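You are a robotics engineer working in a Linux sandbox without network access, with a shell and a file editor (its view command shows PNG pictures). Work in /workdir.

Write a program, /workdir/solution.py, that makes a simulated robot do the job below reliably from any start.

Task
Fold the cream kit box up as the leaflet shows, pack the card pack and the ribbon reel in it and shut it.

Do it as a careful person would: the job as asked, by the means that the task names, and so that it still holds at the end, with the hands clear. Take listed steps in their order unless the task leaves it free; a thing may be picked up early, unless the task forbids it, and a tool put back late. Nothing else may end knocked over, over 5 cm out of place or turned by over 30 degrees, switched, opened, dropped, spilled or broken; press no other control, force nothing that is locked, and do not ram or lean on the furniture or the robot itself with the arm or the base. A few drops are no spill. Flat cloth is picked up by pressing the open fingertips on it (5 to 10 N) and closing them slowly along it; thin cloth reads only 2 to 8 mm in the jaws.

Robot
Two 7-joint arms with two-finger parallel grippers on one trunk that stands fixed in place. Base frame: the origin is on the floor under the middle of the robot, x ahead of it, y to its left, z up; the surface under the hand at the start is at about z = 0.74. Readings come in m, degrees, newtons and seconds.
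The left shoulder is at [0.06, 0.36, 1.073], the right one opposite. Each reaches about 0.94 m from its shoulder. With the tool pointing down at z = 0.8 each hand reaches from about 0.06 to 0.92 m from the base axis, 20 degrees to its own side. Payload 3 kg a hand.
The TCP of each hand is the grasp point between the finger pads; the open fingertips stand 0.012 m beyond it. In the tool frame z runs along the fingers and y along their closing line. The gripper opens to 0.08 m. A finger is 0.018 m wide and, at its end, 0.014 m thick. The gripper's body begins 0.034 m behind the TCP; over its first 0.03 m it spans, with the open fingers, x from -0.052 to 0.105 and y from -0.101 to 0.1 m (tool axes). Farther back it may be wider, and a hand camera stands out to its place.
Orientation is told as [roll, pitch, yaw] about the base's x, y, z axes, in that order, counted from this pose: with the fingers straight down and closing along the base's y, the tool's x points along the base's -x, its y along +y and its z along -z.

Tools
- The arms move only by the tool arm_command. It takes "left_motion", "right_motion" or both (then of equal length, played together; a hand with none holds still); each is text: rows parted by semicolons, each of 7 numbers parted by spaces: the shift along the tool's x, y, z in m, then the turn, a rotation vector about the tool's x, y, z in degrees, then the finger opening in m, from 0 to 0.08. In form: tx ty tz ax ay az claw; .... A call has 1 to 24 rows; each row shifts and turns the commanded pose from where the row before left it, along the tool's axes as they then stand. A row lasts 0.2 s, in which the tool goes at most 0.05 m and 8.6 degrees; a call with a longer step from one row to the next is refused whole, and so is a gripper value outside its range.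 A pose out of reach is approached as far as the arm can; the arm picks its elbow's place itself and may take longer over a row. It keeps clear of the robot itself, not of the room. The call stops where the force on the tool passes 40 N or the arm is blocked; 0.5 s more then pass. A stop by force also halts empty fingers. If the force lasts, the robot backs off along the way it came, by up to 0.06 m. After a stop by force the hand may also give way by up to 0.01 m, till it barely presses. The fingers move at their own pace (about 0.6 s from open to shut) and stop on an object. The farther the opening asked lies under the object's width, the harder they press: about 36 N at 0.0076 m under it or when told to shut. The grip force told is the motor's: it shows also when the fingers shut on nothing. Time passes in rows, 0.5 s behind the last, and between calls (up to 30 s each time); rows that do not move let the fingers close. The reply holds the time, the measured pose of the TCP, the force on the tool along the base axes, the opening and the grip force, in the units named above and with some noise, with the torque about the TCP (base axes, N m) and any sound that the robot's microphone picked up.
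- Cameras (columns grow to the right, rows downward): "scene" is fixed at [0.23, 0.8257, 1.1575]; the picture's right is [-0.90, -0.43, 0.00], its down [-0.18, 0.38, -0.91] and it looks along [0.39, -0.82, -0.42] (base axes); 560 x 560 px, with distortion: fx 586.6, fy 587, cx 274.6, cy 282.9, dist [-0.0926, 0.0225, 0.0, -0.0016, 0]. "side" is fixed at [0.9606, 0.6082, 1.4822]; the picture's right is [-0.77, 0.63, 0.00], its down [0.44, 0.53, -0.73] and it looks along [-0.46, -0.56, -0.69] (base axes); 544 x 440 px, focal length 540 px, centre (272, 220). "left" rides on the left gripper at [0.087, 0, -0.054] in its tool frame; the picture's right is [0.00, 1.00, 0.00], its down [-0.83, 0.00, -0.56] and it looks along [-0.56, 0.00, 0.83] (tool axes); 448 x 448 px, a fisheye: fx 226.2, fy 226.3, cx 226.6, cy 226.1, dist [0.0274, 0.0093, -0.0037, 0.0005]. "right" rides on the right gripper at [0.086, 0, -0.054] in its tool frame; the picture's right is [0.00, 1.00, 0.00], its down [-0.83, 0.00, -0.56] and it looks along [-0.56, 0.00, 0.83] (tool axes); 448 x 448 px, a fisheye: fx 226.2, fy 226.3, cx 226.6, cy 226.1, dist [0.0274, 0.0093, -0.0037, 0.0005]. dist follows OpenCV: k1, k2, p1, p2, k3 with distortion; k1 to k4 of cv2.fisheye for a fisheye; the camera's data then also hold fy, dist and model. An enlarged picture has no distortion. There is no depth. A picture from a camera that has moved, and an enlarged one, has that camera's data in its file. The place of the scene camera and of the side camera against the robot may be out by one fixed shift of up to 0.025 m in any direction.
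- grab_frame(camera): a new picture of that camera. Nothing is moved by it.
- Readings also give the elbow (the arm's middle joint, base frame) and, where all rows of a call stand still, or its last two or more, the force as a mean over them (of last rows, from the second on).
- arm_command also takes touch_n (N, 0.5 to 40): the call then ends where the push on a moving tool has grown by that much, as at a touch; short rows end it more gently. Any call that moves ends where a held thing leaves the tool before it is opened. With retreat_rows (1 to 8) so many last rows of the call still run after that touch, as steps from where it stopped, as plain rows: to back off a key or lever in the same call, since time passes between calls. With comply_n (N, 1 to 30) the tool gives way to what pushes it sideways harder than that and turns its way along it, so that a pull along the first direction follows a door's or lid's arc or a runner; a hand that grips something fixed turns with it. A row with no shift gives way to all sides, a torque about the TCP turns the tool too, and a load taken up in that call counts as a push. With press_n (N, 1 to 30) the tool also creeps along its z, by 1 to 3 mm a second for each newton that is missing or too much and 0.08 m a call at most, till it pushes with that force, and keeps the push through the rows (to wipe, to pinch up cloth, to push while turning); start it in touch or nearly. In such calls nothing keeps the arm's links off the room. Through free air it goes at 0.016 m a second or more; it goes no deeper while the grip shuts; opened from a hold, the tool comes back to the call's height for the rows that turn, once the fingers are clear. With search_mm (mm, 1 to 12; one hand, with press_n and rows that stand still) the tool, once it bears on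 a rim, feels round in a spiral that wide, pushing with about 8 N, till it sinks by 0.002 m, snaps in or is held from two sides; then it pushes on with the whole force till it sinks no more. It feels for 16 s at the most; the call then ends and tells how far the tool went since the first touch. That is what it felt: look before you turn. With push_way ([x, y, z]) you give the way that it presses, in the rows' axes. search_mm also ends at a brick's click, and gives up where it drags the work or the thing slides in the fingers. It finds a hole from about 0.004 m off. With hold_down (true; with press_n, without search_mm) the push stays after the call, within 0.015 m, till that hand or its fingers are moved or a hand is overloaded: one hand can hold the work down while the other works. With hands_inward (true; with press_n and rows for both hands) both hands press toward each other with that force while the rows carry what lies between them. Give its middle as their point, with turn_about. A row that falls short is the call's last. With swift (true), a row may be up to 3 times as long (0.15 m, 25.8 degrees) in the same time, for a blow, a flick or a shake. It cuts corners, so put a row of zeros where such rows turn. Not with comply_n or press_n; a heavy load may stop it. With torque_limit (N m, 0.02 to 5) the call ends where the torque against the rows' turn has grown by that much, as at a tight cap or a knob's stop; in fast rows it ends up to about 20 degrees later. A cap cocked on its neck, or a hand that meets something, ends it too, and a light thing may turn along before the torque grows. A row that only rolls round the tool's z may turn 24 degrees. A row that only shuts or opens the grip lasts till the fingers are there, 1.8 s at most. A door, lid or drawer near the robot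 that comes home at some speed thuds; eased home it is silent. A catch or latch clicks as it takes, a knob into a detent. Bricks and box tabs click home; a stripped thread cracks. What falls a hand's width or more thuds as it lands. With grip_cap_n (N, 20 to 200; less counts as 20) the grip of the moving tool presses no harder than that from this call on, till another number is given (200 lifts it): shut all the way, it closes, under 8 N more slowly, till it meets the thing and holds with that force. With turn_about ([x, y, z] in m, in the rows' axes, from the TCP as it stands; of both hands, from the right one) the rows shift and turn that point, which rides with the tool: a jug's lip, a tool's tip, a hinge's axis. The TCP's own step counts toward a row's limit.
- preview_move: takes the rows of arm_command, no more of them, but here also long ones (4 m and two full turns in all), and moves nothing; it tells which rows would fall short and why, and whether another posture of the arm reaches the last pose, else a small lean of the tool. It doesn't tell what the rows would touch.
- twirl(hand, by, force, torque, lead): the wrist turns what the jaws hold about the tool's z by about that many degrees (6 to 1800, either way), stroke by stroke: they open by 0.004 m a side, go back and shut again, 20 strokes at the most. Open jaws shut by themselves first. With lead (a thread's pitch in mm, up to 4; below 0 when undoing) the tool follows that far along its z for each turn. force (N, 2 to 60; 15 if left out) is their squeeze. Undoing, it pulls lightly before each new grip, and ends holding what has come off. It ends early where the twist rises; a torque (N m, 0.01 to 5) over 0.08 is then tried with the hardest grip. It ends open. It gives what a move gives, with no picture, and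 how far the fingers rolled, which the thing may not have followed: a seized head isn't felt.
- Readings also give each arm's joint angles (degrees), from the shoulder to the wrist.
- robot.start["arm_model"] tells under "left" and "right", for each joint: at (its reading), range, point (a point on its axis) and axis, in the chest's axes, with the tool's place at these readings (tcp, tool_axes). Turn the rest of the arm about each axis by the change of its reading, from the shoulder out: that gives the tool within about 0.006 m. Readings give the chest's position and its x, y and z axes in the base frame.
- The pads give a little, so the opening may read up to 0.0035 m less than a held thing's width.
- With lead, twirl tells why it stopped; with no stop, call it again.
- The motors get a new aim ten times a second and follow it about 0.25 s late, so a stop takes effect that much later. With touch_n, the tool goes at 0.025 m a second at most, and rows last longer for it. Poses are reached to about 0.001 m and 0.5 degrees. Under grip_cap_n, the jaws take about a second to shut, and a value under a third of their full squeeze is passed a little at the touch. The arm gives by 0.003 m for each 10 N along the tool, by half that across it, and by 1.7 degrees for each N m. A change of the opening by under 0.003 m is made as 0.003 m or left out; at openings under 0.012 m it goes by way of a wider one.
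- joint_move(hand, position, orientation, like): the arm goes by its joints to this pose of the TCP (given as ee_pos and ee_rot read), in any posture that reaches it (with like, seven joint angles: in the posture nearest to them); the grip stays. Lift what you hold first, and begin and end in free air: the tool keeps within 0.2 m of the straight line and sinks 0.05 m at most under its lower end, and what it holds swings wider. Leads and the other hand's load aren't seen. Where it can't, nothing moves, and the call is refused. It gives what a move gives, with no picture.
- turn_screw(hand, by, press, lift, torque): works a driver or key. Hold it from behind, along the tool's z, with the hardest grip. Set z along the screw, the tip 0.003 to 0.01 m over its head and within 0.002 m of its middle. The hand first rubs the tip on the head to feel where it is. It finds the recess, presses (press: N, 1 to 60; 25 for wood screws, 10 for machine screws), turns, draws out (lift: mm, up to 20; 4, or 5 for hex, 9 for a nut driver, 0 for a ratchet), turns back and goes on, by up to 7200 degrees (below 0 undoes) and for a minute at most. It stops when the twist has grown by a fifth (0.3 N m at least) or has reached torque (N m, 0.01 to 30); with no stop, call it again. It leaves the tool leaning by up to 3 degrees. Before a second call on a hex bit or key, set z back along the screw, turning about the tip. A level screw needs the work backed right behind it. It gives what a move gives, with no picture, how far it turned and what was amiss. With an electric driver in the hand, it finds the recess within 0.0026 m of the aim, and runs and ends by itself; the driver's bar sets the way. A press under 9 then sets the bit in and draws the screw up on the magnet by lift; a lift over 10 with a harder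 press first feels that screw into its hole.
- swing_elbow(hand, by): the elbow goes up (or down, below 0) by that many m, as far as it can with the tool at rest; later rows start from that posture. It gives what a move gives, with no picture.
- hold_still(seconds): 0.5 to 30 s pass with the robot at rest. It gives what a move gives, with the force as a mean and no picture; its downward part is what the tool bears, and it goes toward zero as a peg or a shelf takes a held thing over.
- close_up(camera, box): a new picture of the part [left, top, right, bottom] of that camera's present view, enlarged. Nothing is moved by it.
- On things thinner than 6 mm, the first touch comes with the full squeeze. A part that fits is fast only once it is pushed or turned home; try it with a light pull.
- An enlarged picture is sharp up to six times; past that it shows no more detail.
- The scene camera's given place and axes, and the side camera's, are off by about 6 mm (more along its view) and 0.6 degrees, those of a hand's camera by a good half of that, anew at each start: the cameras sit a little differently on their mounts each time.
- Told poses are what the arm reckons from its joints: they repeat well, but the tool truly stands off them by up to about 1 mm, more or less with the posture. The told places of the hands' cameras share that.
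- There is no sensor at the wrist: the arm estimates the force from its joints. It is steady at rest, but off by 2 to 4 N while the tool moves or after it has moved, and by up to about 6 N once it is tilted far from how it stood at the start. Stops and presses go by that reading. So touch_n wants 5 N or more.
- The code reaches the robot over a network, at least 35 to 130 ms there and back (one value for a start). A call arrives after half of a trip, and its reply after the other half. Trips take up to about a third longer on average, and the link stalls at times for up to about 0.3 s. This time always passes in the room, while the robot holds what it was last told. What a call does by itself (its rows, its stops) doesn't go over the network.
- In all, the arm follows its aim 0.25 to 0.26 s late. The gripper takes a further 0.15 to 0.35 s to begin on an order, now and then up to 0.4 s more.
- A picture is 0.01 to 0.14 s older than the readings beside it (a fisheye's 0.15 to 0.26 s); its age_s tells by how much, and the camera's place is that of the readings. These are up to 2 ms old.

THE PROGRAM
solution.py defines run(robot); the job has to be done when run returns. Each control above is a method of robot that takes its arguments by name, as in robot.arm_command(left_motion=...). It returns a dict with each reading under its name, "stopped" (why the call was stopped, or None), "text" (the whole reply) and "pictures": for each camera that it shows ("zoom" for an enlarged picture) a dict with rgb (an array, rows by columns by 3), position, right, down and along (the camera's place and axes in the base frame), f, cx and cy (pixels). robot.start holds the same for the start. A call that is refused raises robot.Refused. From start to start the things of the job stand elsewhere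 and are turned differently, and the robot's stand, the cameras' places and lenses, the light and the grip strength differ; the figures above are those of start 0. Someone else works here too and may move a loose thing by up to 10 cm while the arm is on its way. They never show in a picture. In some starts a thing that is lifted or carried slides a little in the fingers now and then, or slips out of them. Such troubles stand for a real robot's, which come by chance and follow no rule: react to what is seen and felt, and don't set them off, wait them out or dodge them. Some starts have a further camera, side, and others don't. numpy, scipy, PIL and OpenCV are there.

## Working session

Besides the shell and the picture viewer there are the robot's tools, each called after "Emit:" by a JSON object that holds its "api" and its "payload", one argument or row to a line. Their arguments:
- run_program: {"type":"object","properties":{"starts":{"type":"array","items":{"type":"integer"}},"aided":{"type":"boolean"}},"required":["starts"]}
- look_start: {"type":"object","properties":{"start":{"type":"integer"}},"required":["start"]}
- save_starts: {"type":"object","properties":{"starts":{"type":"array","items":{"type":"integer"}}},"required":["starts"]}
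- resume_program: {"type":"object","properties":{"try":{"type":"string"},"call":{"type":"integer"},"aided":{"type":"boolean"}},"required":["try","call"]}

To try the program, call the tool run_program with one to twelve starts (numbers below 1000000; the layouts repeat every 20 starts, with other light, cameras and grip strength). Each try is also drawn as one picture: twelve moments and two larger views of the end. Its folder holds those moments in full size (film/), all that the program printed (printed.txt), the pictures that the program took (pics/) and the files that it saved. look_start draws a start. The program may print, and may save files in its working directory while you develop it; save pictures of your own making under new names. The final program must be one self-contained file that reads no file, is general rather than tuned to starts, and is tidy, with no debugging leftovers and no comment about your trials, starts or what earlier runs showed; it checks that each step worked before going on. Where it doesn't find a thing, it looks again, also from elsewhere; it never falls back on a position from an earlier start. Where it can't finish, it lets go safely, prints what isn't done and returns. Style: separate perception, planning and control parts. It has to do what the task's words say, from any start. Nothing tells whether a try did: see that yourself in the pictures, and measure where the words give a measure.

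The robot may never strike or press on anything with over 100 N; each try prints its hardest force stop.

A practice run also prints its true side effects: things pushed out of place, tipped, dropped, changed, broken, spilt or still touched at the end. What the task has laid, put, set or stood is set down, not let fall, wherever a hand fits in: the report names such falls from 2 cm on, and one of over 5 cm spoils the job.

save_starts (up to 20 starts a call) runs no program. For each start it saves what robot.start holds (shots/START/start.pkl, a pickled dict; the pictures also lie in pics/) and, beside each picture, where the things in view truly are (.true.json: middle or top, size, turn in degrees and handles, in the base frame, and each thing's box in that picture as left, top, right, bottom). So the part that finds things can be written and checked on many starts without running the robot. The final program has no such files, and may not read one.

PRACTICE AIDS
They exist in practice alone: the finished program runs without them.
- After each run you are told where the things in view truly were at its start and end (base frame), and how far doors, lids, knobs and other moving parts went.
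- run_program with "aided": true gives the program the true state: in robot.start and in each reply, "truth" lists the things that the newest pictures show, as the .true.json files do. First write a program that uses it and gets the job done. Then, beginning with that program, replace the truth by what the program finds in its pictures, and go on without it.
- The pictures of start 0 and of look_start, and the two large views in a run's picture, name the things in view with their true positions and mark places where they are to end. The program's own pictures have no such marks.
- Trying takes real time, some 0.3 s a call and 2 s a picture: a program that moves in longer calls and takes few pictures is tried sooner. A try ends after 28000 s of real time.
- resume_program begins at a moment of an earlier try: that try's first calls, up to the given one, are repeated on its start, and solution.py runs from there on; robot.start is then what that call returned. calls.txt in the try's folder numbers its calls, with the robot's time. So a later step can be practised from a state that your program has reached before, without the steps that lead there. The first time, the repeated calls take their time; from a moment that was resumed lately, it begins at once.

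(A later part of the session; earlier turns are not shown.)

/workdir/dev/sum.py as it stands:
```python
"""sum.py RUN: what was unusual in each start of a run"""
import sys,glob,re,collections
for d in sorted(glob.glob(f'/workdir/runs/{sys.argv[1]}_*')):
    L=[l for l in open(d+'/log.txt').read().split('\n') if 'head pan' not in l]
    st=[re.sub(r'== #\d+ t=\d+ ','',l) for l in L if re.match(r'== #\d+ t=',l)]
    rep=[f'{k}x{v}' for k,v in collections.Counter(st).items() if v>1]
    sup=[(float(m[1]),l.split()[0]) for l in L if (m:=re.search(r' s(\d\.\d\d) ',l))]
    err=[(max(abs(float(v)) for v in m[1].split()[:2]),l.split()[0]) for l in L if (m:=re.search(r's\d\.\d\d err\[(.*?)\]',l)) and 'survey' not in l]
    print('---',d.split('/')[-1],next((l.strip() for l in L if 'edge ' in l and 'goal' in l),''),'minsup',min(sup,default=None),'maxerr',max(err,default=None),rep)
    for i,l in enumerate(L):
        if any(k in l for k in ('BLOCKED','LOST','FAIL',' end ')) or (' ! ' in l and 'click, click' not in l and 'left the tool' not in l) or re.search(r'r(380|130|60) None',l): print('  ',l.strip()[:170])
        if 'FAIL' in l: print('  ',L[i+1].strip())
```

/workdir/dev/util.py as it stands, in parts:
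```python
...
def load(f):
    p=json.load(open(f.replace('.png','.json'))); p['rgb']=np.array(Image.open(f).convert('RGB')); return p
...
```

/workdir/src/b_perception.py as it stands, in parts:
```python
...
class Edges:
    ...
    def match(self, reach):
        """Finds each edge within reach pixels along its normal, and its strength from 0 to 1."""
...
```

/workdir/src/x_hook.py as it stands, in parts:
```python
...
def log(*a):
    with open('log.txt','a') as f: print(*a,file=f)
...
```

```bash
cd /workdir; cat src/d_arms.py; cat src/a_geometry.py
```

```text
# ======================================================================================
# Control: the arms
# ======================================================================================

MIDDLE_YAW = {LEFT: -60.0, RIGHT: 90.0}
ROW_TURN = 8.0
CALL_ROWS = 24
CLEAR_HEIGHT = 115.0


class Blocked(Exception):
    """A move was stopped by force or fell short."""


def lean_and_yaw(hand, axes):
    """Splits tool axes into a lean (rotation vector) and a yaw within that wrist's range."""
    pivot = np.cross(-Z, axes[:, 2])
    lean = unit(pivot) * np.degrees(np.arctan2(np.linalg.norm(pivot), -axes[2, 2]))
    upright = turn(lean, -1) @ axes @ DOWN
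    yaw = np.degrees(np.arctan2(upright[1, 0], upright[0, 0]))
    return lean, (yaw - MIDDLE_YAW[hand] + 180) % 360 - 180 + MIDDLE_YAW[hand]


def rows_between(hand, start, path, step):
    """Poses from start along the path, each within one row's shift and turn of the last."""
    poses = []
    for goal in path:
        gap = start.gap if goal.gap is None else goal.gap
        (lean0, yaw0), (lean1, yaw1) = lean_and_yaw(hand, start.axes), lean_and_yaw(hand, goal.axes)
        angle = np.linalg.norm(lean1 - lean0) + abs(yaw1 - yaw0)
        count = int(np.ceil(max(np.linalg.norm(goal.position - start.position) / step,
                                angle / ROW_TURN, 1) - 1e-6))
        for share in blend(0, 1, count):
            axes = turn(lean0 + share * (lean1 - lean0), 1) @ attitude(yaw0 + share * (yaw1 - yaw0))
            poses.append(Pose(start.position + share * (goal.position - start.position), axes, gap))
        start = poses[-1]
    return poses


def on_the_way(hand, start, goal, share):
    """A pose part of the way to goal, upright but not yet turned, or goal itself."""
    if share == 1:
        return goal
    position = start.position + share * (goal.position - start.position)
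    position[2] = max(start.position[2], goal.position[2])
    return Pose(position, attitude(lean_and_yaw(hand, start.axes)[1]), None)


def toward_shoulder(hand, position):
    """The level direction against which an arm gives way when it presses down."""
    return unit((SHOULDERS[hand] - position) * (1, 1, 0))


def motion_text(start, poses):
    rows = []
    for pose in poses:
        shift = (pose.position - start.position) @ start.axes / 1000
        twist = Rotation.from_matrix(start.axes.T @ pose.axes).as_rotvec(degrees=True)
        rows.append(" ".join(f"{value:.6f}" for value in (*shift, *twist, pose.gap / 1000)))
        start = pose
    return ";".join(rows)


def arm_shape(model, hand, angles):
    """The TCP, the tool's turn and the elbow's outward swivel at these joint angles."""
    axes, shift, points = np.eye(3), np.zeros(3), []
    for rest, point, axis, angle in zip(model["at"], np.array(model["point"]), np.array(model["axis"]), angles):
        points.append(shift + axes @ point)
        bend = turn(unit(axis), angle - rest)
        axes, shift = axes @ bend, shift + axes @ (point - bend @ point)
    line, upper_arm = unit(points[4] - points[1]), points[3] - points[1]
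    aside = unit(np.cross(Z, line))
    swivel = np.degrees(np.arctan2(upper_arm @ aside, upper_arm @ np.cross(line, aside)))
    return shift + axes @ vec(*model["tcp"]), axes, swivel * np.sign(SHOULDERS[hand][1])


def postures_toward(model, hand, angles, swivel):
    """Joint angles that leave the tool where it is, in small steps toward the given swivel.

    The steps are taken on the third joint, which is kept from winding up.
    """
    tcp, axes, start = arm_shape(model, hand, angles)
    low, high = np.delete(model["range"], 2, axis=0).T

    def miss(others, third):
        new_tcp, new_axes, _ = arm_shape(model, hand, np.insert(others, 2, third))
        return np.r_[1000 * (new_tcp - tcp), 3 * Rotation.from_matrix(new_axes @ axes.T).as_rotvec(degrees=True)]

    def cost(third, reached):
        return abs(reached - swivel) + 0.05 * abs(third) + max(0.0, abs(third) - 65)

    best, lowest = [], cost(angles[2], start) - 3
    for way in (-1, 1):
        others, path = np.clip(np.delete(angles, 2), low + 2, high - 2), []
        for third in np.arange(angles[2], 70 * way, 3 * way)[1:]:
            fit = least_squares(miss, others, bounds=(low + 1, high - 1), args=(third,), max_nfev=20)
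            jump, others = np.abs(fit.x - others).max(), fit.x
            path.append(np.insert(others, 2, third))
            reached = arm_shape(model, hand, path[-1])[2]
            if fit.cost > 0.5 or jump > 10 or abs(reached - swivel) > abs(start - swivel) + 8:
                break
            if cost(third, reached) < lowest:
                best, lowest = list(path), cost(third, reached)
    return best[::-5][::-1]


class Arms:
    """Turns paths of world poses into calls, and keeps the readings and the commanded poses."""

    def __init__(self, robot):
        self.robot = robot
        self.reading = robot.start
        self.clicks = 0
        self.aim = {}
        for hand in HANDS:
            pose = self.pose(hand)
            self.aim[hand] = pose._replace(gap=float(np.clip(round(pose.gap), 0, WIDE_OPEN)))

    def pose(self, hand):
        turned = Rotation.from_euler("xyz", self.reading[hand + "_ee_rot"], degrees=True)
        return Pose(1000 * vec(*self.reading[hand + "_ee_pos"]), turned.as_matrix() @ DOWN,
                    1000 * self.reading[hand + "_finger_gap"])

    def force(self, hand):
        return vec(*self.reading[hand + "_ft_force"])

    def take(self, reply):
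        self.reading = reply
        self.clicks += str(reply.get("heard")).count("click")

    def resync(self, hand):
        self.aim[hand] = self.pose(hand)._replace(gap=self.aim[hand].gap)

    def wait(self, seconds):
        self.take(self.robot.hold_still(seconds=seconds))

    def move(self, paths, step=40.0, settle=0, **options):
        """Plays a path for each hand named. False if a touch or a lost grip ended it early."""
        rows = {hand: rows_between(hand, self.aim[hand], path, step) for hand, path in paths.items()}
        length = max(map(len, rows.values())) + settle
        for poses in rows.values():
            poses += poses[-1:] * (length - len(poses))
        for first in range(0, length, CALL_ROWS):
            chunk = {hand: poses[first:first + CALL_ROWS] for hand, poses in rows.items()}
            motions = {hand + "_motion": motion_text(self.aim[hand], poses) for hand, poses in chunk.items()}
            self.take(self.robot.arm_command(**motions, **options))
            stopped, short = self.reading["stopped"], "out of reach" in self.reading["text"]
            for hand, poses in chunk.items():
                self.aim[hand] = poses[-1]
                if stopped or short or "press_n" in options:
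                    self.resync(hand)
            if short or (stopped and "touch_n" not in options and "left the tool" not in stopped):
                raise Blocked(stopped or "out of reach")
            if stopped:
                return False
        return True

    def travel(self, paths, step=40.0, settle=1):
        """A move that ends in free air, where the commanded pose can be read back."""
        done = self.move(paths, step, settle)
        for hand in paths:
            self.resync(hand)
        return done

    def set_elbow(self, hand, swivel):
        """Swings the elbow outward by this angle from upright; the tool keeps its place."""
        model, place = self.robot.start["arm_model"][hand], self.reading
        for angles in postures_toward(model, hand, vec(*place[hand + "_joint angles"]), swivel):
            try:
                self.take(self.robot.joint_move(hand=hand, position=place[hand + "_ee_pos"],
                                                orientation=place[hand + "_ee_rot"], like=angles.tolist()))
            except self.robot.Refused:
                return
            self.resync(hand)

    def unwind(self, hand, pose):
        """Takes a raised hand to a pose by its joints, into the posture nearest to that at the start."""
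        orientation = Rotation.from_matrix(pose.axes @ DOWN).as_euler("xyz", degrees=True)
        like = [*self.robot.start[hand + "_joint angles"][:6], self.reading[hand + "_joint angles"][6]]
        if self.pose(hand).position[2] > TABLE_Z + CLEAR_HEIGHT - 5:
            with suppress(self.robot.Refused):
                self.take(self.robot.joint_move(hand=hand, position=(pose.position / 1000).tolist(),
                                                orientation=orientation.tolist(), like=like))
            self.resync(hand)

    def insist(self, paths, **options):
        """A move that is taken up again where the robot takes a yielding crease for a lost grip."""
        for _ in range(4):
            if self.move(paths, **options):
                return

    def jaws(self, hand, gap):
        return self.move({hand: [self.aim[hand]._replace(gap=gap)]}, settle=4)

    def press(self, hand, rows, force, **options):
        self.move({hand: rows}, press_n=float(force), push_way=(-Z @ rows[0].axes).tolist(), **options)

    def bear_down(self, hand, force, tare):
        """From 2 mm above a surface, presses on it and keeps the push after the call."""
        start = self.aim[hand]
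        inward = toward_shoulder(hand, start.position) * force / 8
        loaded = moved(start, 0.7 * inward - (2 + force / 4) * Z)
        self.move({hand: [loaded]}, step=3, settle=2)
        self.press(hand, [moved(loaded, 0.3 * inward * min(1, row / 3)) for row in range(6)],
                   np.clip(force + tare[2], 5, 30), hold_down=True)

    def ease_off(self, hand):
        """Takes the push off a hand that bears down."""
        self.resync(hand)
        start = self.aim[hand]
        if self.force(hand)[2] > 12:
            self.press(hand, [moved(start, -way * toward_shoulder(hand, start.position)) for way in (1, 2, 2)], 4)

    def withdraw(self, hand):
        """Lets go and draws the hand out, along its fingers and then upward."""
        self.ease_off(hand)
        if self.reading[hand + "_gripper_force"] > 3 and self.pose(hand).gap > 1.5:
            self.jaws(hand, min(self.pose(hand).gap + 25, WIDE_OPEN))
        start = self.aim[hand]
        missing = TABLE_Z + CLEAR_HEIGHT - start.position[2]
        if missing > 1:
            clear = moved(start, 10 * Z - min(missing, 35) * start.axes[:, 2])
            top = moved(clear, max(TABLE_Z + CLEAR_HEIGHT - clear.position[2], 0) * Z)
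            self.insist({hand: [moved(start, 5 * Z), moved(start, 10 * Z), clear, top]}, step=20, settle=1)
            self.resync(hand)
"""Folds the cream kit box, packs the card pack and the ribbon reel in it and shuts it.

Card springs back, so every crease is bent past its angle by one hand while the other holds
the box down. The hand cameras follow the box and its creases, and each step is checked.

Lengths are in mm, angles in degrees, forces in N. The box frame has its origin on the table
under the middle of the base; X runs across the box, away from the robot, and Y toward the lid.
"""
from collections import namedtuple
from contextlib import suppress
from itertools import product

import cv2
import numpy as np
from scipy.optimize import least_squares
from scipy.spatial.transform import Rotation

# ======================================================================================
# Geometry
# ======================================================================================

LEFT, RIGHT = HANDS = ("left", "right")
NEAR, FAR = -1, 1
PACK, REEL = "card pack", "ribbon reel"
X, Y, Z = np.eye(3)
DOWN = np.diag([-1.0, 1.0, -1.0])
TABLE_Z = 740.0
SHOULDERS = {LEFT: np.array([60.0, 360, 1073]), RIGHT: np.array([60.0, -360, 1073])}

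# The gripper, in its tool frame.
TIP = 12.0
HALF_WIDTH = 9.0
THICKNESS = 14.0
WIDE_OPEN = 80.0

Pose = namedtuple("Pose", "position axes gap")


def vec(*values):
    return np.array(values, float)


def unit(vector):
    return vector / np.maximum(np.linalg.norm(vector, axis=-1, keepdims=True), 1e-9)


def heading(angle):
    return vec(np.cos(np.radians(angle)), np.sin(np.radians(angle)))


def turn(axis, angle):
    return cv2.Rodrigues(np.asarray(axis, float) * np.radians(angle))[0]


def attitude(yaw, lean_x=0.0, lean_y=0.0):
    """Axes of a downward tool whose top leans toward +X and +Y by the given angles."""
    return turn(X, -lean_y) @ turn(Y, lean_x) @ turn(Z, yaw) @ DOWN


def at(point, axes, gap=None, tool_point=(0, 0, TIP)):
    """The pose that puts a point of the tool at a point in space. No gap: the jaws stay."""
    return Pose(vec(*point) - axes @ vec(*tool_point), axes, gap)


def moved(pose, shift):
    return pose._replace(position=pose.position + shift)


def blend(first, last, count):
    """count evenly spaced values after first, ending with last."""
    return np.linspace(first, last, count + 1)[1:]


class Unfinished(Exception):
    """The job cannot go on."""


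# ======================================================================================
# The box: panels of the flat blank and the creases between them
# ======================================================================================

CARD = 3.0
MID = CARD / 2
HALF_X, HALF_Y = 86.5, 66.5
WALL = 53.0
WALL_TOP = 7.0
INNER_WALL = 51.0
TAB = 3.0
EAR_HINGE = 63.3
LID = 123.1
WING_HINGE, WING = 82.0, 44.5
FLAP = 44.3
RIM = MID + WALL
LID_HINGE = HALF_Y + WALL
FLAP_HINGE = LID_HINGE + LID
INNER_END = -(HALF_Y + WALL + WALL_TOP + INNER_WALL)

Panel = namedtuple("Panel", "parent hinge outward outline")


def part(kind, side):
    return ("far " if side == FAR else "near ") + kind


def blank_panels():
    def whole(half):
        return np.array(half + [(-x, y) for x, y in reversed(half)], float)

    top, inner = -HALF_Y - WALL, -HALF_Y - WALL - WALL_TOP
    panels = {
        "base": Panel(None, None, None, whole([(HALF_X, -HALF_Y), (HALF_X, HALF_Y)])),
        "front wall": Panel("base", -HALF_Y * Y, -Y,
                            whole([(HALF_X, -HALF_Y), (88, -73), (88, top)])),
        "wall top": Panel("front wall", top * Y, -Y, whole([(84, top), (84, inner)])),
        "inner wall": Panel("wall top", inner * Y, -Y, whole([
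            (83.7, inner), (81, INNER_END), (65.5, INNER_END), (63.5, INNER_END - TAB),
            (31.5, INNER_END - TAB), (29.5, INNER_END)])),
        "back wall": Panel("base", HALF_Y * Y, Y, whole([(HALF_X, HALF_Y), (HALF_X, LID_HINGE)])),
        "lid": Panel("back wall", LID_HINGE * Y, Y, whole([(82.5, LID_HINGE), (82.5, FLAP_HINGE)])),
        "flap": Panel("lid", FLAP_HINGE * Y, Y, whole([(77, FLAP_HINGE), (65.3, FLAP_HINGE + FLAP)])),
    }
    side_wall = np.array([(HALF_X, -63.5), (HALF_X + WALL, -63.5), (HALF_X + WALL, 63.5), (HALF_X, 63.5)])
    ear = np.array([(89.5, EAR_HINGE), (137.3, EAR_HINGE), (137.3, 103), (128, 123), (89.5, 123)])
    wing = np.array([(WING_HINGE, 125.5), (90.5, 127.5), (100, 133.5), (108.5, 143), (118, 158),
                     (WING_HINGE + WING, 175), (WING_HINGE + WING, 219), (WING_HINGE, 236)])
    for side in (NEAR, FAR):
        wall = part("side", side)
        panels[wall] = Panel("base", side * HALF_X * X, side * X, side_wall * (side, 1))
        panels[part("front ear", side)] = Panel(wall, -EAR_HINGE * Y, -Y, ear * (side, -1))
        panels[part("back ear", side)] = Panel(wall, EAR_HINGE * Y, Y, ear * (side, 1))
        panels[part("wing", side)] = Panel("lid", side * WING_HINGE * X, side * X, wing * (side, 1))
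    return panels


PANELS = blank_panels()
CREASES = [name for name in PANELS if name != "base"]


class Box:
    """Where the box stands and how far each crease is folded."""

    def __init__(self, x, y, yaw, angles=None):
        self.x, self.y, self.yaw = float(x), float(y), float(yaw)
        self.angles = dict(angles or dict.fromkeys(CREASES, 0.0))
        self.place = vec(x, y, yaw)
        self.origin = vec(x, y, TABLE_Z)
        self.axes = turn(Z, yaw)

    def placed(self, x, y, yaw):
        return Box(x, y, yaw, self.angles)

    def folded(self, angles):
        return Box(self.x, self.y, self.yaw, {**self.angles, **angles})

    def to_world(self, pose):
        return Pose(self.origin + self.axes @ pose.position, self.axes @ pose.axes, pose.gap)

    def from_world(self, pose):
        return Pose((pose.position - self.origin) @ self.axes, self.axes.T @ pose.axes, pose.gap)

    def covers(self, point):
        """Whether a point of the world lies over the base."""
        return np.all(np.abs((point - self.origin) @ self.axes)[:2] < (HALF_X, HALF_Y))

    def frames(self):
        """For each panel, the rotation and shift from flat blank to world coordinates."""
        frames = {"base": (self.axes, self.origin)}
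        for name in CREASES:
            parent, hinge, outward, _ = PANELS[name]
            axes, shift = frames[parent]
            fold = turn((outward[1], -outward[0], 0), self.angles[name])
            pivot = hinge + MID * Z
            frames[name] = axes @ fold, shift + axes @ (pivot - fold @ pivot)
        return frames
```

```bash
cd /workdir; python dev/sum.py 095; cat dev/rec.py; cat dev/res.py; cat dev/exp.sh; cat /tmp/exp.py; cat src/y_see.py
```

```text
--- 095_start10 edge 227.0 goal [475. 110.   0.] minsup (0.61, '#344') maxerr (3.4, '#487') []
   == #506 end (481.9,110.4,0.1) FW=90 WT=78 IW=101 BW=90 L=92 F=88 ns=89 nfe=90 nbe=90 nw=88 fs=89 ffe=90 fbe=90 fw=89
--- 095_start12 edge 374.0 goal [485.  90.   0.] minsup (0.69, '#219') maxerr (2.6, '#180') ['roll the front wall in and lock its tabsx5']
   BLOCKED #257 the inner wall does not give way ['lock_front_wall:1537', 'pinch_walls:1503']
   BLOCKED #291 the inner wall does not give way ['lock_front_wall:1537', 'pinch_walls:1503']
   BLOCKED #327 the inner wall does not give way ['lock_front_wall:1537', 'pinch_walls:1503']
   BLOCKED #364 the inner wall does not give way ['lock_front_wall:1537', 'pinch_walls:1503']
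   BLOCKED #401 the inner wall does not give way ['lock_front_wall:1537', 'pinch_walls:1503']
   FAIL #415 Unfinished('it did not work in 5 attempts') ['carry_out:1732']
   (484.6,96.5,0.3) FW=52 WT=57 IW=37 ns=87 nfe=86 nbe=86 fs=86 ffe=85 fbe=84
--- 095_start14 edge 278.0 goal [480.  90.   0.] minsup (0.7, '#403') maxerr (3.3, '#72') ['slide the blank within easy reachx2']
   #469 ribb r380 None None
   == #518 end (494.4,85.7,1.1) FW=90 WT=79 IW=100 BW=89 L=91 F=89 ns=89 nfe=90 nbe=90 nw=89 fs=89 ffe=90 fbe=90 fw=88
--- 095_start16 edge 326.0 goal [485.  90.   0.] minsup (0.54, '#372') maxerr (2.9, '#410') ['slide the blank within easy reachx3']
   #475 ribb r380 None None
   == #525 end (499.4,86.1,0.6) FW=90 WT=79 IW=100 BW=90 L=91 F=89 ns=89 nfe=90 nbe=90 nw=88 fs=89 ffe=90 fbe=90 fw=88
--- 095_start18 edge 377.0 goal [485.  90.   0.] minsup (0.88, '#53') maxerr (2.4, '#69') ['slide the blank within easy reachx5']
   BLOCKED #23 something is in the way ['slide_blank:1414']
   BLOCKED #39 something is in the way ['slide_blank:1414']
   BLOCKED #55 something is in the way ['slide_blank:1414']
   BLOCKED #71 something is in the way ['slide_blank:1414']
   BLOCKED #87 something is in the way ['slide_blank:1414']
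   FAIL #97 Unfinished('it did not work in 5 attempts') ['carry_out:1732']
   (567.0,97.1,-27.3)
--- 095_start19 edge 377.0 goal [485.  90.   0.] minsup (0.68, '#316') maxerr (2.8, '#464') []
   #433 ribb r380 None None
   == #482 end (497.9,91.1,0.8) FW=90 WT=80 IW=99 BW=90 L=92 F=88 ns=89 nfe=90 nbe=90 nw=89 fs=89 ffe=90 fbe=90 fw=88
--- 095_start9 edge 428.0 goal [535.  90.   0.] minsup (0.57, '#71') maxerr (3.6, '#71') ['shut the lidx2']
   #490 ! stopped in row 13 (left hand): the force on the tool passed its limit at 45 N (the readings are from after the stop); the commanded pose is now the measured one
   BLOCKED #490 stopped in row 13 (left hand): the force on the tool passed  ['shut_lid:1673']
   == #523 end (546.4,100.2,0.6) FW=90 WT=78 IW=101 BW=88 L=94 F=86 ns=90 nfe=90 nbe=90 nw=88 fs=90 ffe=90 fbe=90 fw=88
import sys,pickle,numpy as np
np.set_printoptions(precision=1,suppress=True,linewidth=200)
d,a,b=sys.argv[1],int(sys.argv[2]),int(sys.argv[3]); names=sys.argv[4:]
for n,name,kw,r,ang,box in pickle.load(open(f'/workdir/runs/{d}/rec.pkl','rb')):
    if a<=n<=b and 'left_ee_pos' in r and name!='grab_frame':
        o=f'#{n}'
        for h in ('left','right'):
            if h+'_motion' in kw or name!='arm_command': o+=f" {h[0].upper()}{np.array(r[h+'_ee_pos'])*1000} F{np.array(r[h+'_ft_force'])} g{r[h+'_finger_gap']*1000:.0f}"+(f" q{np.round(r[h+'_joint angles']).astype(int)}" if 'q' in names else '')
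        print(o,np.round(np.array(box['centre'][:2])*1000).astype(int),int(box['yaw']),f"t{box['tilt']}" if box['tilt'] else '',' '.join(f"{ang.get(k)}" for k in names if k!='q'),r.get('heard') or '')
"""res.py RUN CALL 'first' ['last'] [extra code]: build solution.py to resume a recorded run at a call"""
import sys,json,subprocess,pickle
run,call,first=sys.argv[1],int(sys.argv[2]),sys.argv[3]; last=sys.argv[4] if len(sys.argv)>4 and sys.argv[4] else None
extra=sys.argv[5] if len(sys.argv)>5 else ''
L=[json.loads(l) for l in open(f'/workdir/runs/{run}/looks.jsonl')]
d=[x for x in L if x['n']<=call and x['found']][-1]
body=f"practise(robot,Packer,first={first!r},last={last!r},n={call},prepare=prep)"
pre=f"def prep(P):\n    recall({d['found']},{d['errors']})(P)\n"+''.join('    '+l+'\n' for l in extra.split('\n') if l)
subprocess.run(['/workdir/dev/build.sh','see',body,pre])
#!/bin/bash
# exp.sh RUN CALL 'code with P' : resume build that runs only the given code (helpers in /tmp/exp.py)
cd /workdir; python dev/res.py $1 $2 "shut" "" "$3
raise Unfinished('end')"
python - <<'F'
s=open('/workdir/solution.py').read(); open('/workdir/solution.py','w').write(s+open('/tmp/exp.py').read())
F

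RealEyes=Eyes
class Eyes(RealEyes):
    count={'left':0,'right':0}; old=None; holder=None
    def views(s,hands=HANDS):
        V=RealEyes.views(s,hands); s.idx={}
        for h in hands: s.count[h]+=1; s.idx[h]=s.count[h]
        return V
    def note(s,tag,found=None,prior=None,expected=None,name=None):
        b=s.robot.true_box(); T=s.robot.T
        with open('looks.jsonl','a') as f:
            print(json.dumps(dict(tag=tag,n=s.robot.n,idx=s.idx,box=b and [b.x,b.y,b.yaw],angles=b and b.angles,expected=expected,name=name,holder=s.holder,errors={h:list(e) for h,e in s.errors.items()},
                found=found and [found.x,found.y,found.yaw,found.angles],prior=prior and [prior.x,prior.y,prior.yaw,prior.angles],things={k:T.get(k) for k in ('card pack','ribbon reel','goods board','leaflet')},
                hands={h:[list(s.arms.pose(h).position),s.arms.pose(h).axes.tolist(),s.arms.pose(h).gap] for h in HANDS})),file=f)
        if tag in ('calib','thing'): return
        if found is None: log(f'  #{s.robot.n} {tag} LOST',brief(b) if b else ''); return
        sup=support(s.latest,found).mean()
        diff=(f'err{np.round(found.place-b.place,1)} '+' '.join(f'{SHORT[n]}:{found.angles[n]:.0f}/{a:.0f}' for n,a in b.angles.items() if abs(a-found.angles[n])>4.5 and n in (expected or {}))) if b else ''
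        if tag!='look' or expected or sup<0.7 or (b and np.abs(found.place-b.place).max()>2): log(f'  #{s.robot.n} {tag} {brief(found,s.old)} s{sup:.2f} {diff}',f"tilt{T['cream kit box']['tilt']}" if b and T['cream kit box']['tilt'] else ''); s.old=found
    def find_blank(s): r=RealEyes.find_blank(s); s.note('survey',r); return r
    def add_views(s): RealEyes.add_views(s); s.note('calib')
    def calibrate(s,box):
        r=RealEyes.calibrate(s,box); b=s.robot.true_box(); log('  calib',r and brief(r),r and b and np.round(r.place-b.place,1)); return r
    def map_table(s,b):
        t=RealEyes.map_table(s,b); log('  edge',t.near_edge,'goal',choose_place(t)); return t
    def follow(s,box,usual,holder): s.holder=holder; r=RealEyes.follow(s,box,usual,holder); s.note('look',r,box,usual); return r
    def find_box(s,box,usual): r=RealEyes.find_box(s,box,usual); s.note('PARK',r,box,usual); return r
    def find_thing(s,name,around,reach):
        r=RealEyes.find_thing(s,name,around,reach); s.note('thing',name=[name,list(around),reach]); t=s.robot.T.get(name)
        if r or reach!=70: log(f'  #{s.robot.n} {name[:4]} r{reach}',r and f'{r.top} yaw{r.yaw:.0f} m{r.misfit:.2f}',t and r and f"err{r.top-vec(*t['centre'])*1000-8*Z} {(r.yaw-t['yaw'])%180-90:.0f} tilt{t['tilt']}")
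        return r
def recall(run_looks,errors,goal=None):
    def prepare(P):
        P.eyes.errors={h:vec(*e) for h,e in errors.items()}; P.box=Box(*run_looks); P.goal=P.box.place; P.eyes.views()
    return prepare
```

```bash
cd /workdir; grep -v "head pan" runs/095_start12/log.txt | sed -n '/roll the front/,$p' | head -40 | cut -c1-200; python dev/rec.py 095_start12 240 262 "front wall" "wall top" "inner wall"
```

```text
== #232 t=508 roll the front wall in and lock its tabs
   #249 ! stopped in row 3 (right hand): the held thing left the tool; the commanded pose is now the measured one
BLOCKED #257 the inner wall does not give way ['lock_front_wall:1537', 'pinch_walls:1503']
  #266 PARK (483.7,96.0,0.1) FW=53 WT=39 IW=56 nfe=88 fs=87 ffe=64 s0.86 err[-2.3  0.6 -0.1] WT:39/57 IW:56/36 ffe:64/85 
== #266 t=573 roll the front wall in and lock its tabs
   #282 ! stopped in row 5 (right hand): the held thing left the tool; the commanded pose is now the measured one
BLOCKED #291 the inner wall does not give way ['lock_front_wall:1537', 'pinch_walls:1503']
  #303 PARK (483.6,96.3,0.1) WT=34 IW=65 nfe=91 s0.84 err[-2.1  0.9 -0.1] WT:34/57 IW:65/37 ffe:64/85 
== #303 t=644 roll the front wall in and lock its tabs
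BLOCKED #327 the inner wall does not give way ['lock_front_wall:1537', 'pinch_walls:1503']
  #340 PARK (483.3,96.7,0.1) WT=37 IW=60 nfe=97 s0.83 err[-2.2  1.1 -0.2] WT:37/57 IW:60/37 nfe:97/86 ffe:65/85 
== #340 t=714 roll the front wall in and lock its tabs
BLOCKED #364 the inner wall does not give way ['lock_front_wall:1537', 'pinch_walls:1503']
  #377 PARK (482.8,96.9,0.2) WT=41 IW=55 nfe=102 ffe=66 s0.86 err[-2.3  0.5 -0.1] WT:41/57 IW:55/37 nfe:102/86 ffe:66/85 
== #377 t=785 roll the front wall in and lock its tabs
BLOCKED #401 the inner wall does not give way ['lock_front_wall:1537', 'pinch_walls:1503']
  #415 PARK (482.2,97.6,0.2) WT=38 IW=59 s0.84 err[-2.3  1.1 -0.1] WT:38/57 IW:59/37 nfe:102/86 ffe:65/85 
FAIL #415 Unfinished('it did not work in 5 attempts') ['carry_out:1732'] 
   (484.6,96.5,0.3) FW=52 WT=57 IW=37 ns=87 nfe=86 nbe=86 fs=86 ffe=85 fbe=84 
   [4.9, -11.8, -0.3, 149.6, 0.0, 42.3, -65.0] [28.3, 13.2, 10.8, 127.6, -3.6, 39.3, -48.4] [-0.9, 0.2, 2.1] [-0.8, -1.5, 1.3]
#240 L[483.5 247.  757.6] F[ 1.4 -3.5 24.8] g80 [486  95] 0  46.1 24.8 5.2 
#243 R[485.6 -84.3 791.8] F[-0.8 -3.3 -0.2] g44 [486  95] 0  46.1 24.8 5.2 
#244 R[485.9  37.1 813.2] F[ 2.2 -0.8  2.9] g44 [486  95] 0  88.9 71.4 15.4 
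#245 R[485.5  39.7 787. ] F[ 1.2 -1.   4. ] g44 [486  95] 0  90.6 98.4 28.3 
#246 R[485.2  41.1 784.6] F[0.5 0.2 3.8] g35 [486  95] 0  90.5 98.4 35.7 
#247 R[485.3  41.7 782.8] F[-1.1 -2.9  5.4] g30 [486  95] 0  90.5 98.5 40.2 
#248 R[485.3  39.  779.3] F[ 0.3 -2.6  5.1] g24 [486  95] 0  90.5 98.1 52.5 
#249 R[484.9  37.7 775.9] F[1.  0.1 0.6] g22 [486  95] 0  90.2 97.7 59.9 
#250 R[485.   37.5 775.8] F[-1.2  0.6  4.1] g21 [486  95] 0  89.9 97.6 60.5 
#251 R[485.1  36.9 775.9] F[-1.3  1.7  7.3] g21 [486  95] 0  89.6 97.0 61.8 
#252 R[485.1  36.7 775.9] F[-1.3  1.4  7.5] g21 [486  95] 0  89.4 97.0 62.0 
#253 R[485.1  36.7 775.9] F[-1.5  1.3  7.2] g21 [486  95] 0  89.3 97.0 62.1 
#254 R[485.1  36.5 775.9] F[-1.4  2.   7.1] g21 [486  95] 0  89.2 97.0 62.3 
#255 R[485.1  36.4 775.9] F[-1.4  1.8  7.3] g21 [486  95] 0  89.1 97.0 62.5 
#256 R[485.1  36.4 775.9] F[-1.4  1.7  7.1] g21 [486  95] 0  89.0 97.0 62.6 
#257 R[485.   36.3 775.7] F[-1.5  1.4  7.3] g21 [486  95] 0  88.9 97.0 62.7 
#258 R[484.8  36.4 776.7] F[-1.7  0.5  1.9] g46 [486  95] 0  88.2 91.9 50.9 
#259 R[485.   34.5 851. ] F[-1.  -0.1 -1.4] g46 [486  95] 0  51.9 57.3 35.6 
#260 L[483.1 247.4 758. ] F[-1.  -0.6  5.9] g80 [486  95] 0  51.8 57.3 35.6 
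#261 L[482.4 264.6 854. ] F[-4.7 -0.4  0.4] g80 [486  95] 0  51.8 57.3 35.6 
#262 L[483.2 301.2 962.3] F[-1.  -0.3  1.9] g80 R[485.7   5.2 911.9] F[ 0.3 -2.4 -0.6] g46 [486  95] 0  51.8 57.3 35.6 
```

```bash
cd /workdir; ls runs | tail -70 | tr '\n' ' '; echo; cat > dev/lk.py <<'F'
"""lk.py RUN...: the calls of the lock stage, with the outer pad's y in the box frame"""
import sys,pickle,re,numpy as np
for d in sys.argv[1:]:
    L=open(f'/workdir/runs/{d}/log.txt').read().split('\n')
    marks=[(int(m[1]),l) for l in L if (m:=re.match(r'(?:==|FAIL) #(\d+)',l))]
    i=[k for k,(n,l) in enumerate(marks) if 'roll the front' in l]
    if not i: continue
    a,b=marks[i[0]][0],marks[i[0]+1][0]
    print('---',d,len(i))
    for n,name,kw,r,ang,box in pickle.load(open(f'/workdir/runs/{d}/rec.pkl','rb')):
        if a<=n<=b and name=='arm_command' and 'right_motion' in kw and 'left_motion' not in kw and ang.get('front wall',0)>80:
            g=r['right_finger_gap']*1000
            print(f"#{n} y{r['right_ee_pos'][1]*1000-box['centre'][1]*1000-g/2:.1f} z{r['right_ee_pos'][2]*1000-752:.1f} g{g:.1f}/{float(kw['right_motion'].split()[-1])*1000:.0f} G{r['right_gripper_force']:.0f} F{r['right_ft_force'][1]:.0f},{r['right_ft_force'][2]:.0f}",*[f"{ang.get(k):.0f}" for k in ('front wall','wall top','inner wall')],r.get('heard') or '')
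F
python dev/lk.py 095_start12 $(ls runs | grep 'start12$' | tail -3 | head -2) 095_start10 095_start9
```

```text
053_start15 054_start0 054_start18 055_start15 056_start1 056_start11 056_start15 057_start11 057_start15 057_start2 058_start11 058_start15 058_start2 059_start15 060_start15 061_start15 062_start11 062_start15 062_start7 063_start0 063_start7 064_start0 064_start15 064_start6 065_start15 066_start0 067_start0 068_start11 068_start13 068_start17 068_start2 068_start3 068_start4 069_start3 070_start3 071_start3 072_start2 073_start2 074_start13 075_start2 076_start3 077_start3 078_start3 079_start3 080_start3 081_start3 082_start3 083_start11 084_start1 084_start10 084_start5 084_start8 084_start9 085_start8 086_start8 087_start8 088_start8 089_start8 090_start8 091_start1 092_start1 093_start1 094_start1 095_start10 095_start12 095_start14 095_start16 095_start18 095_start19 095_start9 
--- 095_start12 5
#244 y-80.2 z61.2 g44.5/44 G0 F-1,3 89 71 15 
#245 y-77.6 z35.0 g44.5/44 G0 F-1,4 91 98 28 
#246 y-71.4 z32.6 g35.0/34 G1 F0,4 90 98 36 
#247 y-68.2 z30.8 g29.9/29 G2 F-3,5 90 98 40 
#248 y-68.2 z27.3 g24.5/24 G3 F-3,5 90 98 52 
#249 y-68.2 z23.9 g21.8/18 G6 F0,1 90 98 60 
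#250 y-68.2 z23.8 g21.4/18 G6 F1,4 90 98 60 
#251 y-68.6 z23.9 g21.1/15 G11 F2,7 90 97 62 
#252 y-68.8 z23.9 g21.1/15 G11 F1,8 89 97 62 
#253 y-68.6 z23.9 g20.7/15 G11 F1,7 89 97 62 
#254 y-68.8 z23.9 g20.7/15 G10 F2,7 89 97 62 
#255 y-69.0 z23.9 g20.7/15 G10 F2,7 89 97 62 
#256 y-69.0 z23.9 g20.7/15 G11 F2,7 89 97 63 
#257 y-69.0 z23.7 g20.7/15 G11 F1,7 89 97 63 
#258 y-81.6 z24.7 g45.9/46 G1 F0,2 88 92 51 
--- 095_start12 5
#244 y-80.2 z61.2 g44.5/44 G0 F-1,3 89 71 15 
#245 y-77.6 z35.0 g44.5/44 G0 F-1,4 91 98 28 
#246 y-71.4 z32.6 g35.0/34 G1 F0,4 90 98 36 
#247 y-68.2 z30.8 g29.9/29 G2 F-3,5 90 98 40 
#248 y-68.2 z27.3 g24.5/24 G3 F-3,5 90 98 52 
#249 y-68.2 z23.9 g21.8/18 G6 F0,1 90 98 60 
#250 y-68.2 z23.8 g21.4/18 G6 F1,4 90 98 60 
#251 y-68.6 z23.9 g21.1/15 G11 F2,7 90 97 62 
#252 y-68.8 z23.9 g21.1/15 G11 F1,8 89 97 62 
#253 y-68.6 z23.9 g20.7/15 G11 F1,7 89 97 62 
#254 y-68.8 z23.9 g20.7/15 G10 F2,7 89 97 62 
#255 y-69.0 z23.9 g20.7/15 G10 F2,7 89 97 62 
#256 y-69.0 z23.9 g20.7/15 G11 F2,7 89 97 63 
#257 y-69.0 z23.7 g20.7/15 G11 F1,7 89 97 63 
#258 y-81.6 z24.7 g45.9/46 G1 F0,2 88 92 51 
--- 095_start10 1
#247 y-80.0 z61.8 g43.6/44 G0 F-2,3 90 21 70 
#248 y-76.9 z33.1 g43.6/44 G0 F1,3 90 18 115 
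#249 y-71.0 z32.2 g34.0/34 G1 F1,2 89 18 120 
#250 y-68.5 z29.4 g28.4/28 G1 F1,4 90 17 127 
#251 y-68.3 z27.0 g24.4/22 G7 F3,4 90 24 127 
#252 y-68.2 z25.0 g20.8/18 G9 F2,6 90 31 126 
#253 y-68.0 z22.4 g16.8/15 G7 F1,7 90 42 124 
#254 y-68.1 z20.9 g13.2/12 G7 F-1,8 90 49 122 
#255 y-67.9 z19.4 g9.2/7 G12 F3,3 90 58 121 
#257 y-67.9 z19.1 g8.8/7 G12 F3,9 90 60 119 
#258 y-67.8 z19.1 g8.8/7 G12 F1,13 90 60 119 
#259 y-68.5 z18.7 g9.2/7 G12 F3,16 90 61 119 
#260 y-68.3 z16.1 g9.2/7 G13 F3,17 90 61 119 
#261 y-68.4 z14.6 g9.2/7 G12 F6,17 90 61 119 
#262 y-68.4 z13.1 g9.2/7 G12 F6,17 90 61 118 
#263 y-68.4 z12.6 g9.2/7 G12 F5,20 90 61 118 
#264 y-68.6 z12.4 g9.2/7 G12 F4,24 90 62 118 
#265 y-68.6 z12.3 g9.2/7 G12 F4,22 90 63 117 
#266 y-68.6 z12.2 g9.2/7 G12 F4,26 90 64 116 
#267 y-68.6 z12.1 g9.2/7 G12 F4,25 90 65 115 
#268 y-68.6 z12.0 g9.2/7 G13 F3,25 90 66 114 
#269 y-69.6 z17.8 g12.4/12 G1 F3,-2 90 59 118 
#270 y-71.2 z15.0 g12.8/12 G2 F4,-2 90 59 119 
#271 y-71.3 z13.5 g12.4/12 G2 F3,-1 90 60 120 
#272 y-71.2 z13.0 g12.4/12 G1 F4,3 90 60 120 
#273 y-71.5 z12.9 g12.4/12 G2 F6,5 90 60 119 
#274 y-71.5 z12.8 g12.4/12 G2 F6,8 90 61 119 
#275 y-71.6 z12.6 g12.4/12 G2 F8,11 90 63 117 
#276 y-71.8 z12.0 g12.4/12 G1 F7,15 90 66 114 
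#277 y-71.8 z11.8 g12.4/12 G1 F8,19 90 68 112 
#278 y-71.9 z10.7 g12.4/12 G1 F9,22 90 80 100 click, click
#279 y-69.8 z18.0 g12.4/14 G1 F4,-2 90 79 100 
#280 y-103.3 z18.2 g80.0/80 G0 F1,-2 90 79 100 
#281 y-79.1 z18.3 g80.0/80 G0 F0,-3 90 79 100 
#282 y-79.5 z102.8 g80.0/80 G0 F1,-2 90 79 100 
--- 095_start9 1
#243 y-81.0 z61.2 g43.6/44 G0 F-0,5 90 19 74 
#244 y-77.8 z32.7 g43.6/44 G1 F1,7 90 18 117 
#245 y-70.8 z31.9 g34.2/34 G2 F3,4 90 19 120 
#246 y-67.9 z30.0 g29.2/28 G3 F1,7 90 21 122 
#247 y-67.6 z28.5 g24.6/23 G4 F-2,2 90 25 124 
#248 y-67.2 z27.3 g19.2/23 G21 F-3,4 90 32 126 
#249 y-67.4 z27.1 g23.8/23 G3 F-1,7 90 27 125 
#250 y-67.4 z25.5 g18.8/18 G7 F-2,11 90 36 124 
#251 y-67.3 z23.1 g13.6/13 G7 F-2,12 90 48 122 
#252 y-67.4 z21.9 g13.2/12 G5 F-2,9 90 50 122 
#253 y-67.3 z20.2 g9.0/7 G14 F2,7 90 58 121 
#255 y-68.3 z20.0 g8.8/7 G14 F1,13 90 60 120 
#256 y-68.3 z19.9 g8.8/7 G14 F2,16 90 60 119 
#257 y-68.4 z19.9 g9.0/7 G14 F4,19 90 60 119 
#258 y-68.2 z18.9 g9.0/7 G14 F3,22 90 61 119 
#259 y-68.3 z17.6 g9.0/7 G15 F5,22 90 61 119 
#260 y-68.3 z15.6 g9.0/7 G15 F5,22 90 61 118 
#261 y-68.3 z14.0 g9.0/7 G14 F5,22 90 61 118 
#262 y-68.4 z12.9 g9.0/7 G15 F5,22 90 61 118 
#263 y-68.5 z12.8 g9.0/7 G15 F6,26 90 62 118 
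#264 y-68.5 z12.8 g9.0/7 G14 F4,27 90 62 118 
#265 y-68.5 z12.7 g9.0/7 G15 F3,29 90 63 117 
#266 y-68.5 z12.6 g9.0/7 G14 F3,29 90 63 116 
#267 y-70.2 z17.7 g12.4/12 G1 F3,-1 90 61 117 
#268 y-70.4 z15.0 g12.4/12 G1 F3,1 90 61 119 
#269 y-71.2 z13.2 g12.6/12 G3 F5,2 90 61 119 
#270 y-71.0 z12.9 g12.4/12 G2 F5,5 90 61 119 
#271 y-71.0 z12.8 g12.4/12 G1 F6,8 90 61 119 
#272 y-71.2 z12.8 g12.6/12 G2 F7,12 90 61 119 
#273 y-70.7 z12.5 g12.4/12 G1 F7,17 90 63 117 
#274 y-70.8 z12.2 g12.4/12 G1 F8,20 90 66 114 
#275 y-71.1 z12.0 g12.6/12 G2 F10,22 90 68 112 
#276 y-70.8 z10.9 g12.4/12 G2 F10,24 90 78 102 
#277 y-70.8 z10.6 g12.4/12 G1 F9,27 90 80 100 click, click
#278 y-69.5 z17.7 g12.4/14 G1 F2,0 90 80 100 
#279 y-103.1 z18.3 g79.8/80 G0 F-0,1 90 79 100 
#280 y-79.4 z17.7 g79.8/80 G0 F-1,1 90 79 100 
#281 y-79.4 z103.3 g79.8/80 G0 F0,0 90 79 100 
```

```bash
cd /workdir; for d in $(ls runs | awk -F_ '$1>=56'); do [ -f runs/$d/rec.pkl ] && python dev/lk.py $d 2>/dev/null | sed -n '1p;3p' | tr '\n' ' ' | grep . ; done; cat > /tmp/x.txt <<'F'
F
```

```text
--- 056_start1 1 #190 y-68.8 z20.6 g34.2/34 G0 F2,3 90 16 130  
--- 056_start11 1 #187 y-69.4 z20.4 g33.8/34 G1 F0,2 90 17 129  
--- 056_start15 1 #185 y-70.2 z20.9 g34.3/34 G1 F3,6 90 16 129  
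--- 057_start11 1 #192 y-68.9 z20.6 g33.8/34 G1 F0,5 90 17 128  
--- 057_start2 1 #185 y-67.6 z54.3 g33.6/34 G0 F-0,2 89 84 12  
--- 058_start11 4 #237 y-78.4 z20.4 g44.2/44 G1 F0,6 90 18 126  
--- 058_start15 4 #258 y-78.7 z19.1 g44.6/44 G1 F5,2 90 14 130  
--- 058_start2 4 #246 y-79.1 z19.6 g44.2/44 G1 F1,3 90 19 128  
--- 059_start15 1 #260 y-77.9 z19.6 g44.6/44 G1 F4,2 90 13 129  
--- 060_start15 2 #260 y-77.7 z19.6 g44.6/44 G2 F4,2 90 13 129  
--- 061_start15 1 #260 y-78.0 z20.1 g44.6/44 G1 F4,2 90 13 130  
--- 062_start11 1 #241 y-75.9 z19.0 g44.2/44 G2 F0,1 90 18 124  
--- 063_start7 1 #295 y-76.8 z19.6 g44.5/44 G1 F1,4 90 15 127  
--- 064_start0 1 #239 y-75.9 z19.8 g44.4/44 G1 F5,1 90 13 126  
--- 064_start15 1 #251 y-76.5 z19.6 g43.9/44 G1 F4,5 90 20 122  
--- 064_start6 1 #233 y-77.7 z19.2 g44.2/44 G1 F0,2 88 90 55  
--- 068_start11 1 #237 y-77.0 z20.5 g44.2/44 G0 F0,4 90 98 44  
--- 068_start13 1 #237 y-76.5 z20.1 g43.9/44 G2 F2,4 90 16 126  
--- 068_start17 1 #261 y-77.5 z20.1 g43.7/44 G1 F1,5 90 98 46  
--- 068_start2 5 #241 y-75.9 z19.8 g44.2/44 G1 F1,3 88 82 62  
--- 068_start3 1 #266 y-76.2 z21.7 g44.2/44 G1 F3,7 90 22 121  
--- 068_start4 1 #239 y-76.4 z19.4 g44.3/44 G1 F3,1 88 93 51  
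--- 075_start2 1 #327 y-76.4 z19.7 g44.2/44 G1 F2,2 88 60 86  
--- 084_start1 4 #240 y-76.7 z18.9 g44.4/44 G1 F2,1 90 15 128  
--- 084_start5 1 #248 y-76.0 z18.4 g44.5/44 G1 F2,1 90 22 121  
--- 084_start8 1 #257 y-76.8 z20.0 g44.2/44 G1 F1,3 90 98 46  
--- 091_start1 1 #242 y-76.0 z33.1 g44.1/44 G0 F2,4 89 14 120  
--- 094_start1 1 #268 y-72.2 z46.6 g40.5/40 G1 F1,2 84 16 103  
--- 095_start10 1 #248 y-76.9 z33.1 g43.6/44 G0 F1,3 90 18 115  
--- 095_start12 5 #245 y-77.6 z35.0 g44.5/44 G0 F-1,4 91 98 28  
--- 095_start14 1 #255 y-76.7 z33.8 g44.2/44 G0 F1,3 88 15 116  
--- 095_start16 1 #266 y-77.8 z33.0 g43.7/44 G0 F1,4 90 15 119  
--- 095_start19 1 #234 y-74.7 z33.7 g43.5/44 G0 F1,2 90 75 56  
--- 095_start9 1 #244 y-77.8 z32.7 g43.6/44 G1 F1,7 90 18 117  
```

```bash
cd /workdir; python dev/rec.py 095_start18 14 26; grep -v "head pan" runs/095_start18/log.txt | head -12 | cut -c1-200; ls runs/095_start18 runs/095_start18/film; sed -n 20,26p runs/095_start18/calls.txt | cut -c1-300
```

```text
#14 L[673.9 302.1 962. ] F[ 0.6 -2.5  0.2] g80 R[515.4   0.1 912.2] F[ 0.3 -1.2 -0.1] g80 [567  97] -27   
#15 L[673.8 302.3 962. ] F[0.8 0.2 0.1] g80 R[515.3   0.2 912.5] F[-0.2 -0.8 -1.3] g80 [567  97] -27   
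#18 L[729.6 287.1 865.7] F[ 0.2 -2.4  1.4] g0 R[557.3 -44.9 865.3] F[-0.6 -0.6 -0.2] g0 [567  97] -27   
#19 L[748.8 282.4 804.9] F[-0.2 -2.   1.4] g0 R[572.1 -58.7 804.3] F[-0.9 -0.4 -0.8] g0 [567  97] -27   
#22 L[758.4 280.6 783.4] F[-1.4 -2.1  0.3] g0 R[579.6 -62.  783.7] F[-1.1 -0.4 -0.3] g0 [567  97] -27   
#23 L[761.  280.6 769.4] F[-0.2 -1.7  0.7] g0 R[583.9 -65.1 766.9] F[-0.3 -1.   1.3] g0 [567  97] -27   
#24 L[750.  283.9 855.4] F[-0.2 -1.2  1.4] g0 [567  97] -27   
#25 R[575.6 -58.4 855. ] F[-0.8 -0.3 -0.3] g0 [567  97] -27   
#26 L[704.6 295.7 962.1] F[-1.9 -0.4  1.5] g0 R[540.1 -21.4 912. ] F[ 0.2 -0.4 -0.1] g0 [567  97] -27   
  #3 survey (569.0,96.2,-27.5)  s0.97 err[ 2.1 -0.9 -0.2]  
  calib (566.6,98.0,-27.6)  [-0.4  0.9 -0.3]
  edge 377.0 goal [485.  90.   0.]
  #17 PARK (566.2,98.5,-27.7)  s0.91 err[-0.7  1.4 -0.4]  
== #17 t=23 slide the blank within easy reach
  #21 look (567.7,99.1,-27.5)  s0.89 err[ 0.7  2.  -0.2]  
BLOCKED #23 something is in the way ['slide_blank:1414']
  #33 PARK (566.9,98.0,-27.7)  s0.95 err[-0.   1.  -0.4]  
== #33 t=46 slide the blank within easy reach
  #37 look (567.0,99.2,-27.6)  s0.93 err[-0.   2.2 -0.3]  
BLOCKED #39 something is in the way ['slide_blank:1414']
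  #49 PARK (566.7,98.3,-27.7)  s0.94 err[-0.3  1.2 -0.4]  
runs/095_start18:
calls.txt
film
film.png
log.txt
looks.jsonl
pics
printed.txt
rec.pkl
solution.py

runs/095_start18/film:
00_0s.png
01_13s.png
02_27s.png
03_45s.png
04_56s.png
05_67s.png
06_79s.png
07_91s.png
08_102s.png
09_120s.png
10_135s.png
11_137s.png
20 28.3 s grab_frame
21 28.4 s grab_frame
22 29.5 s arm_command
23 31.2 s arm_command
24 33.5 s arm_command
25 35.8 s arm_command
26 37.1 s arm_command
```

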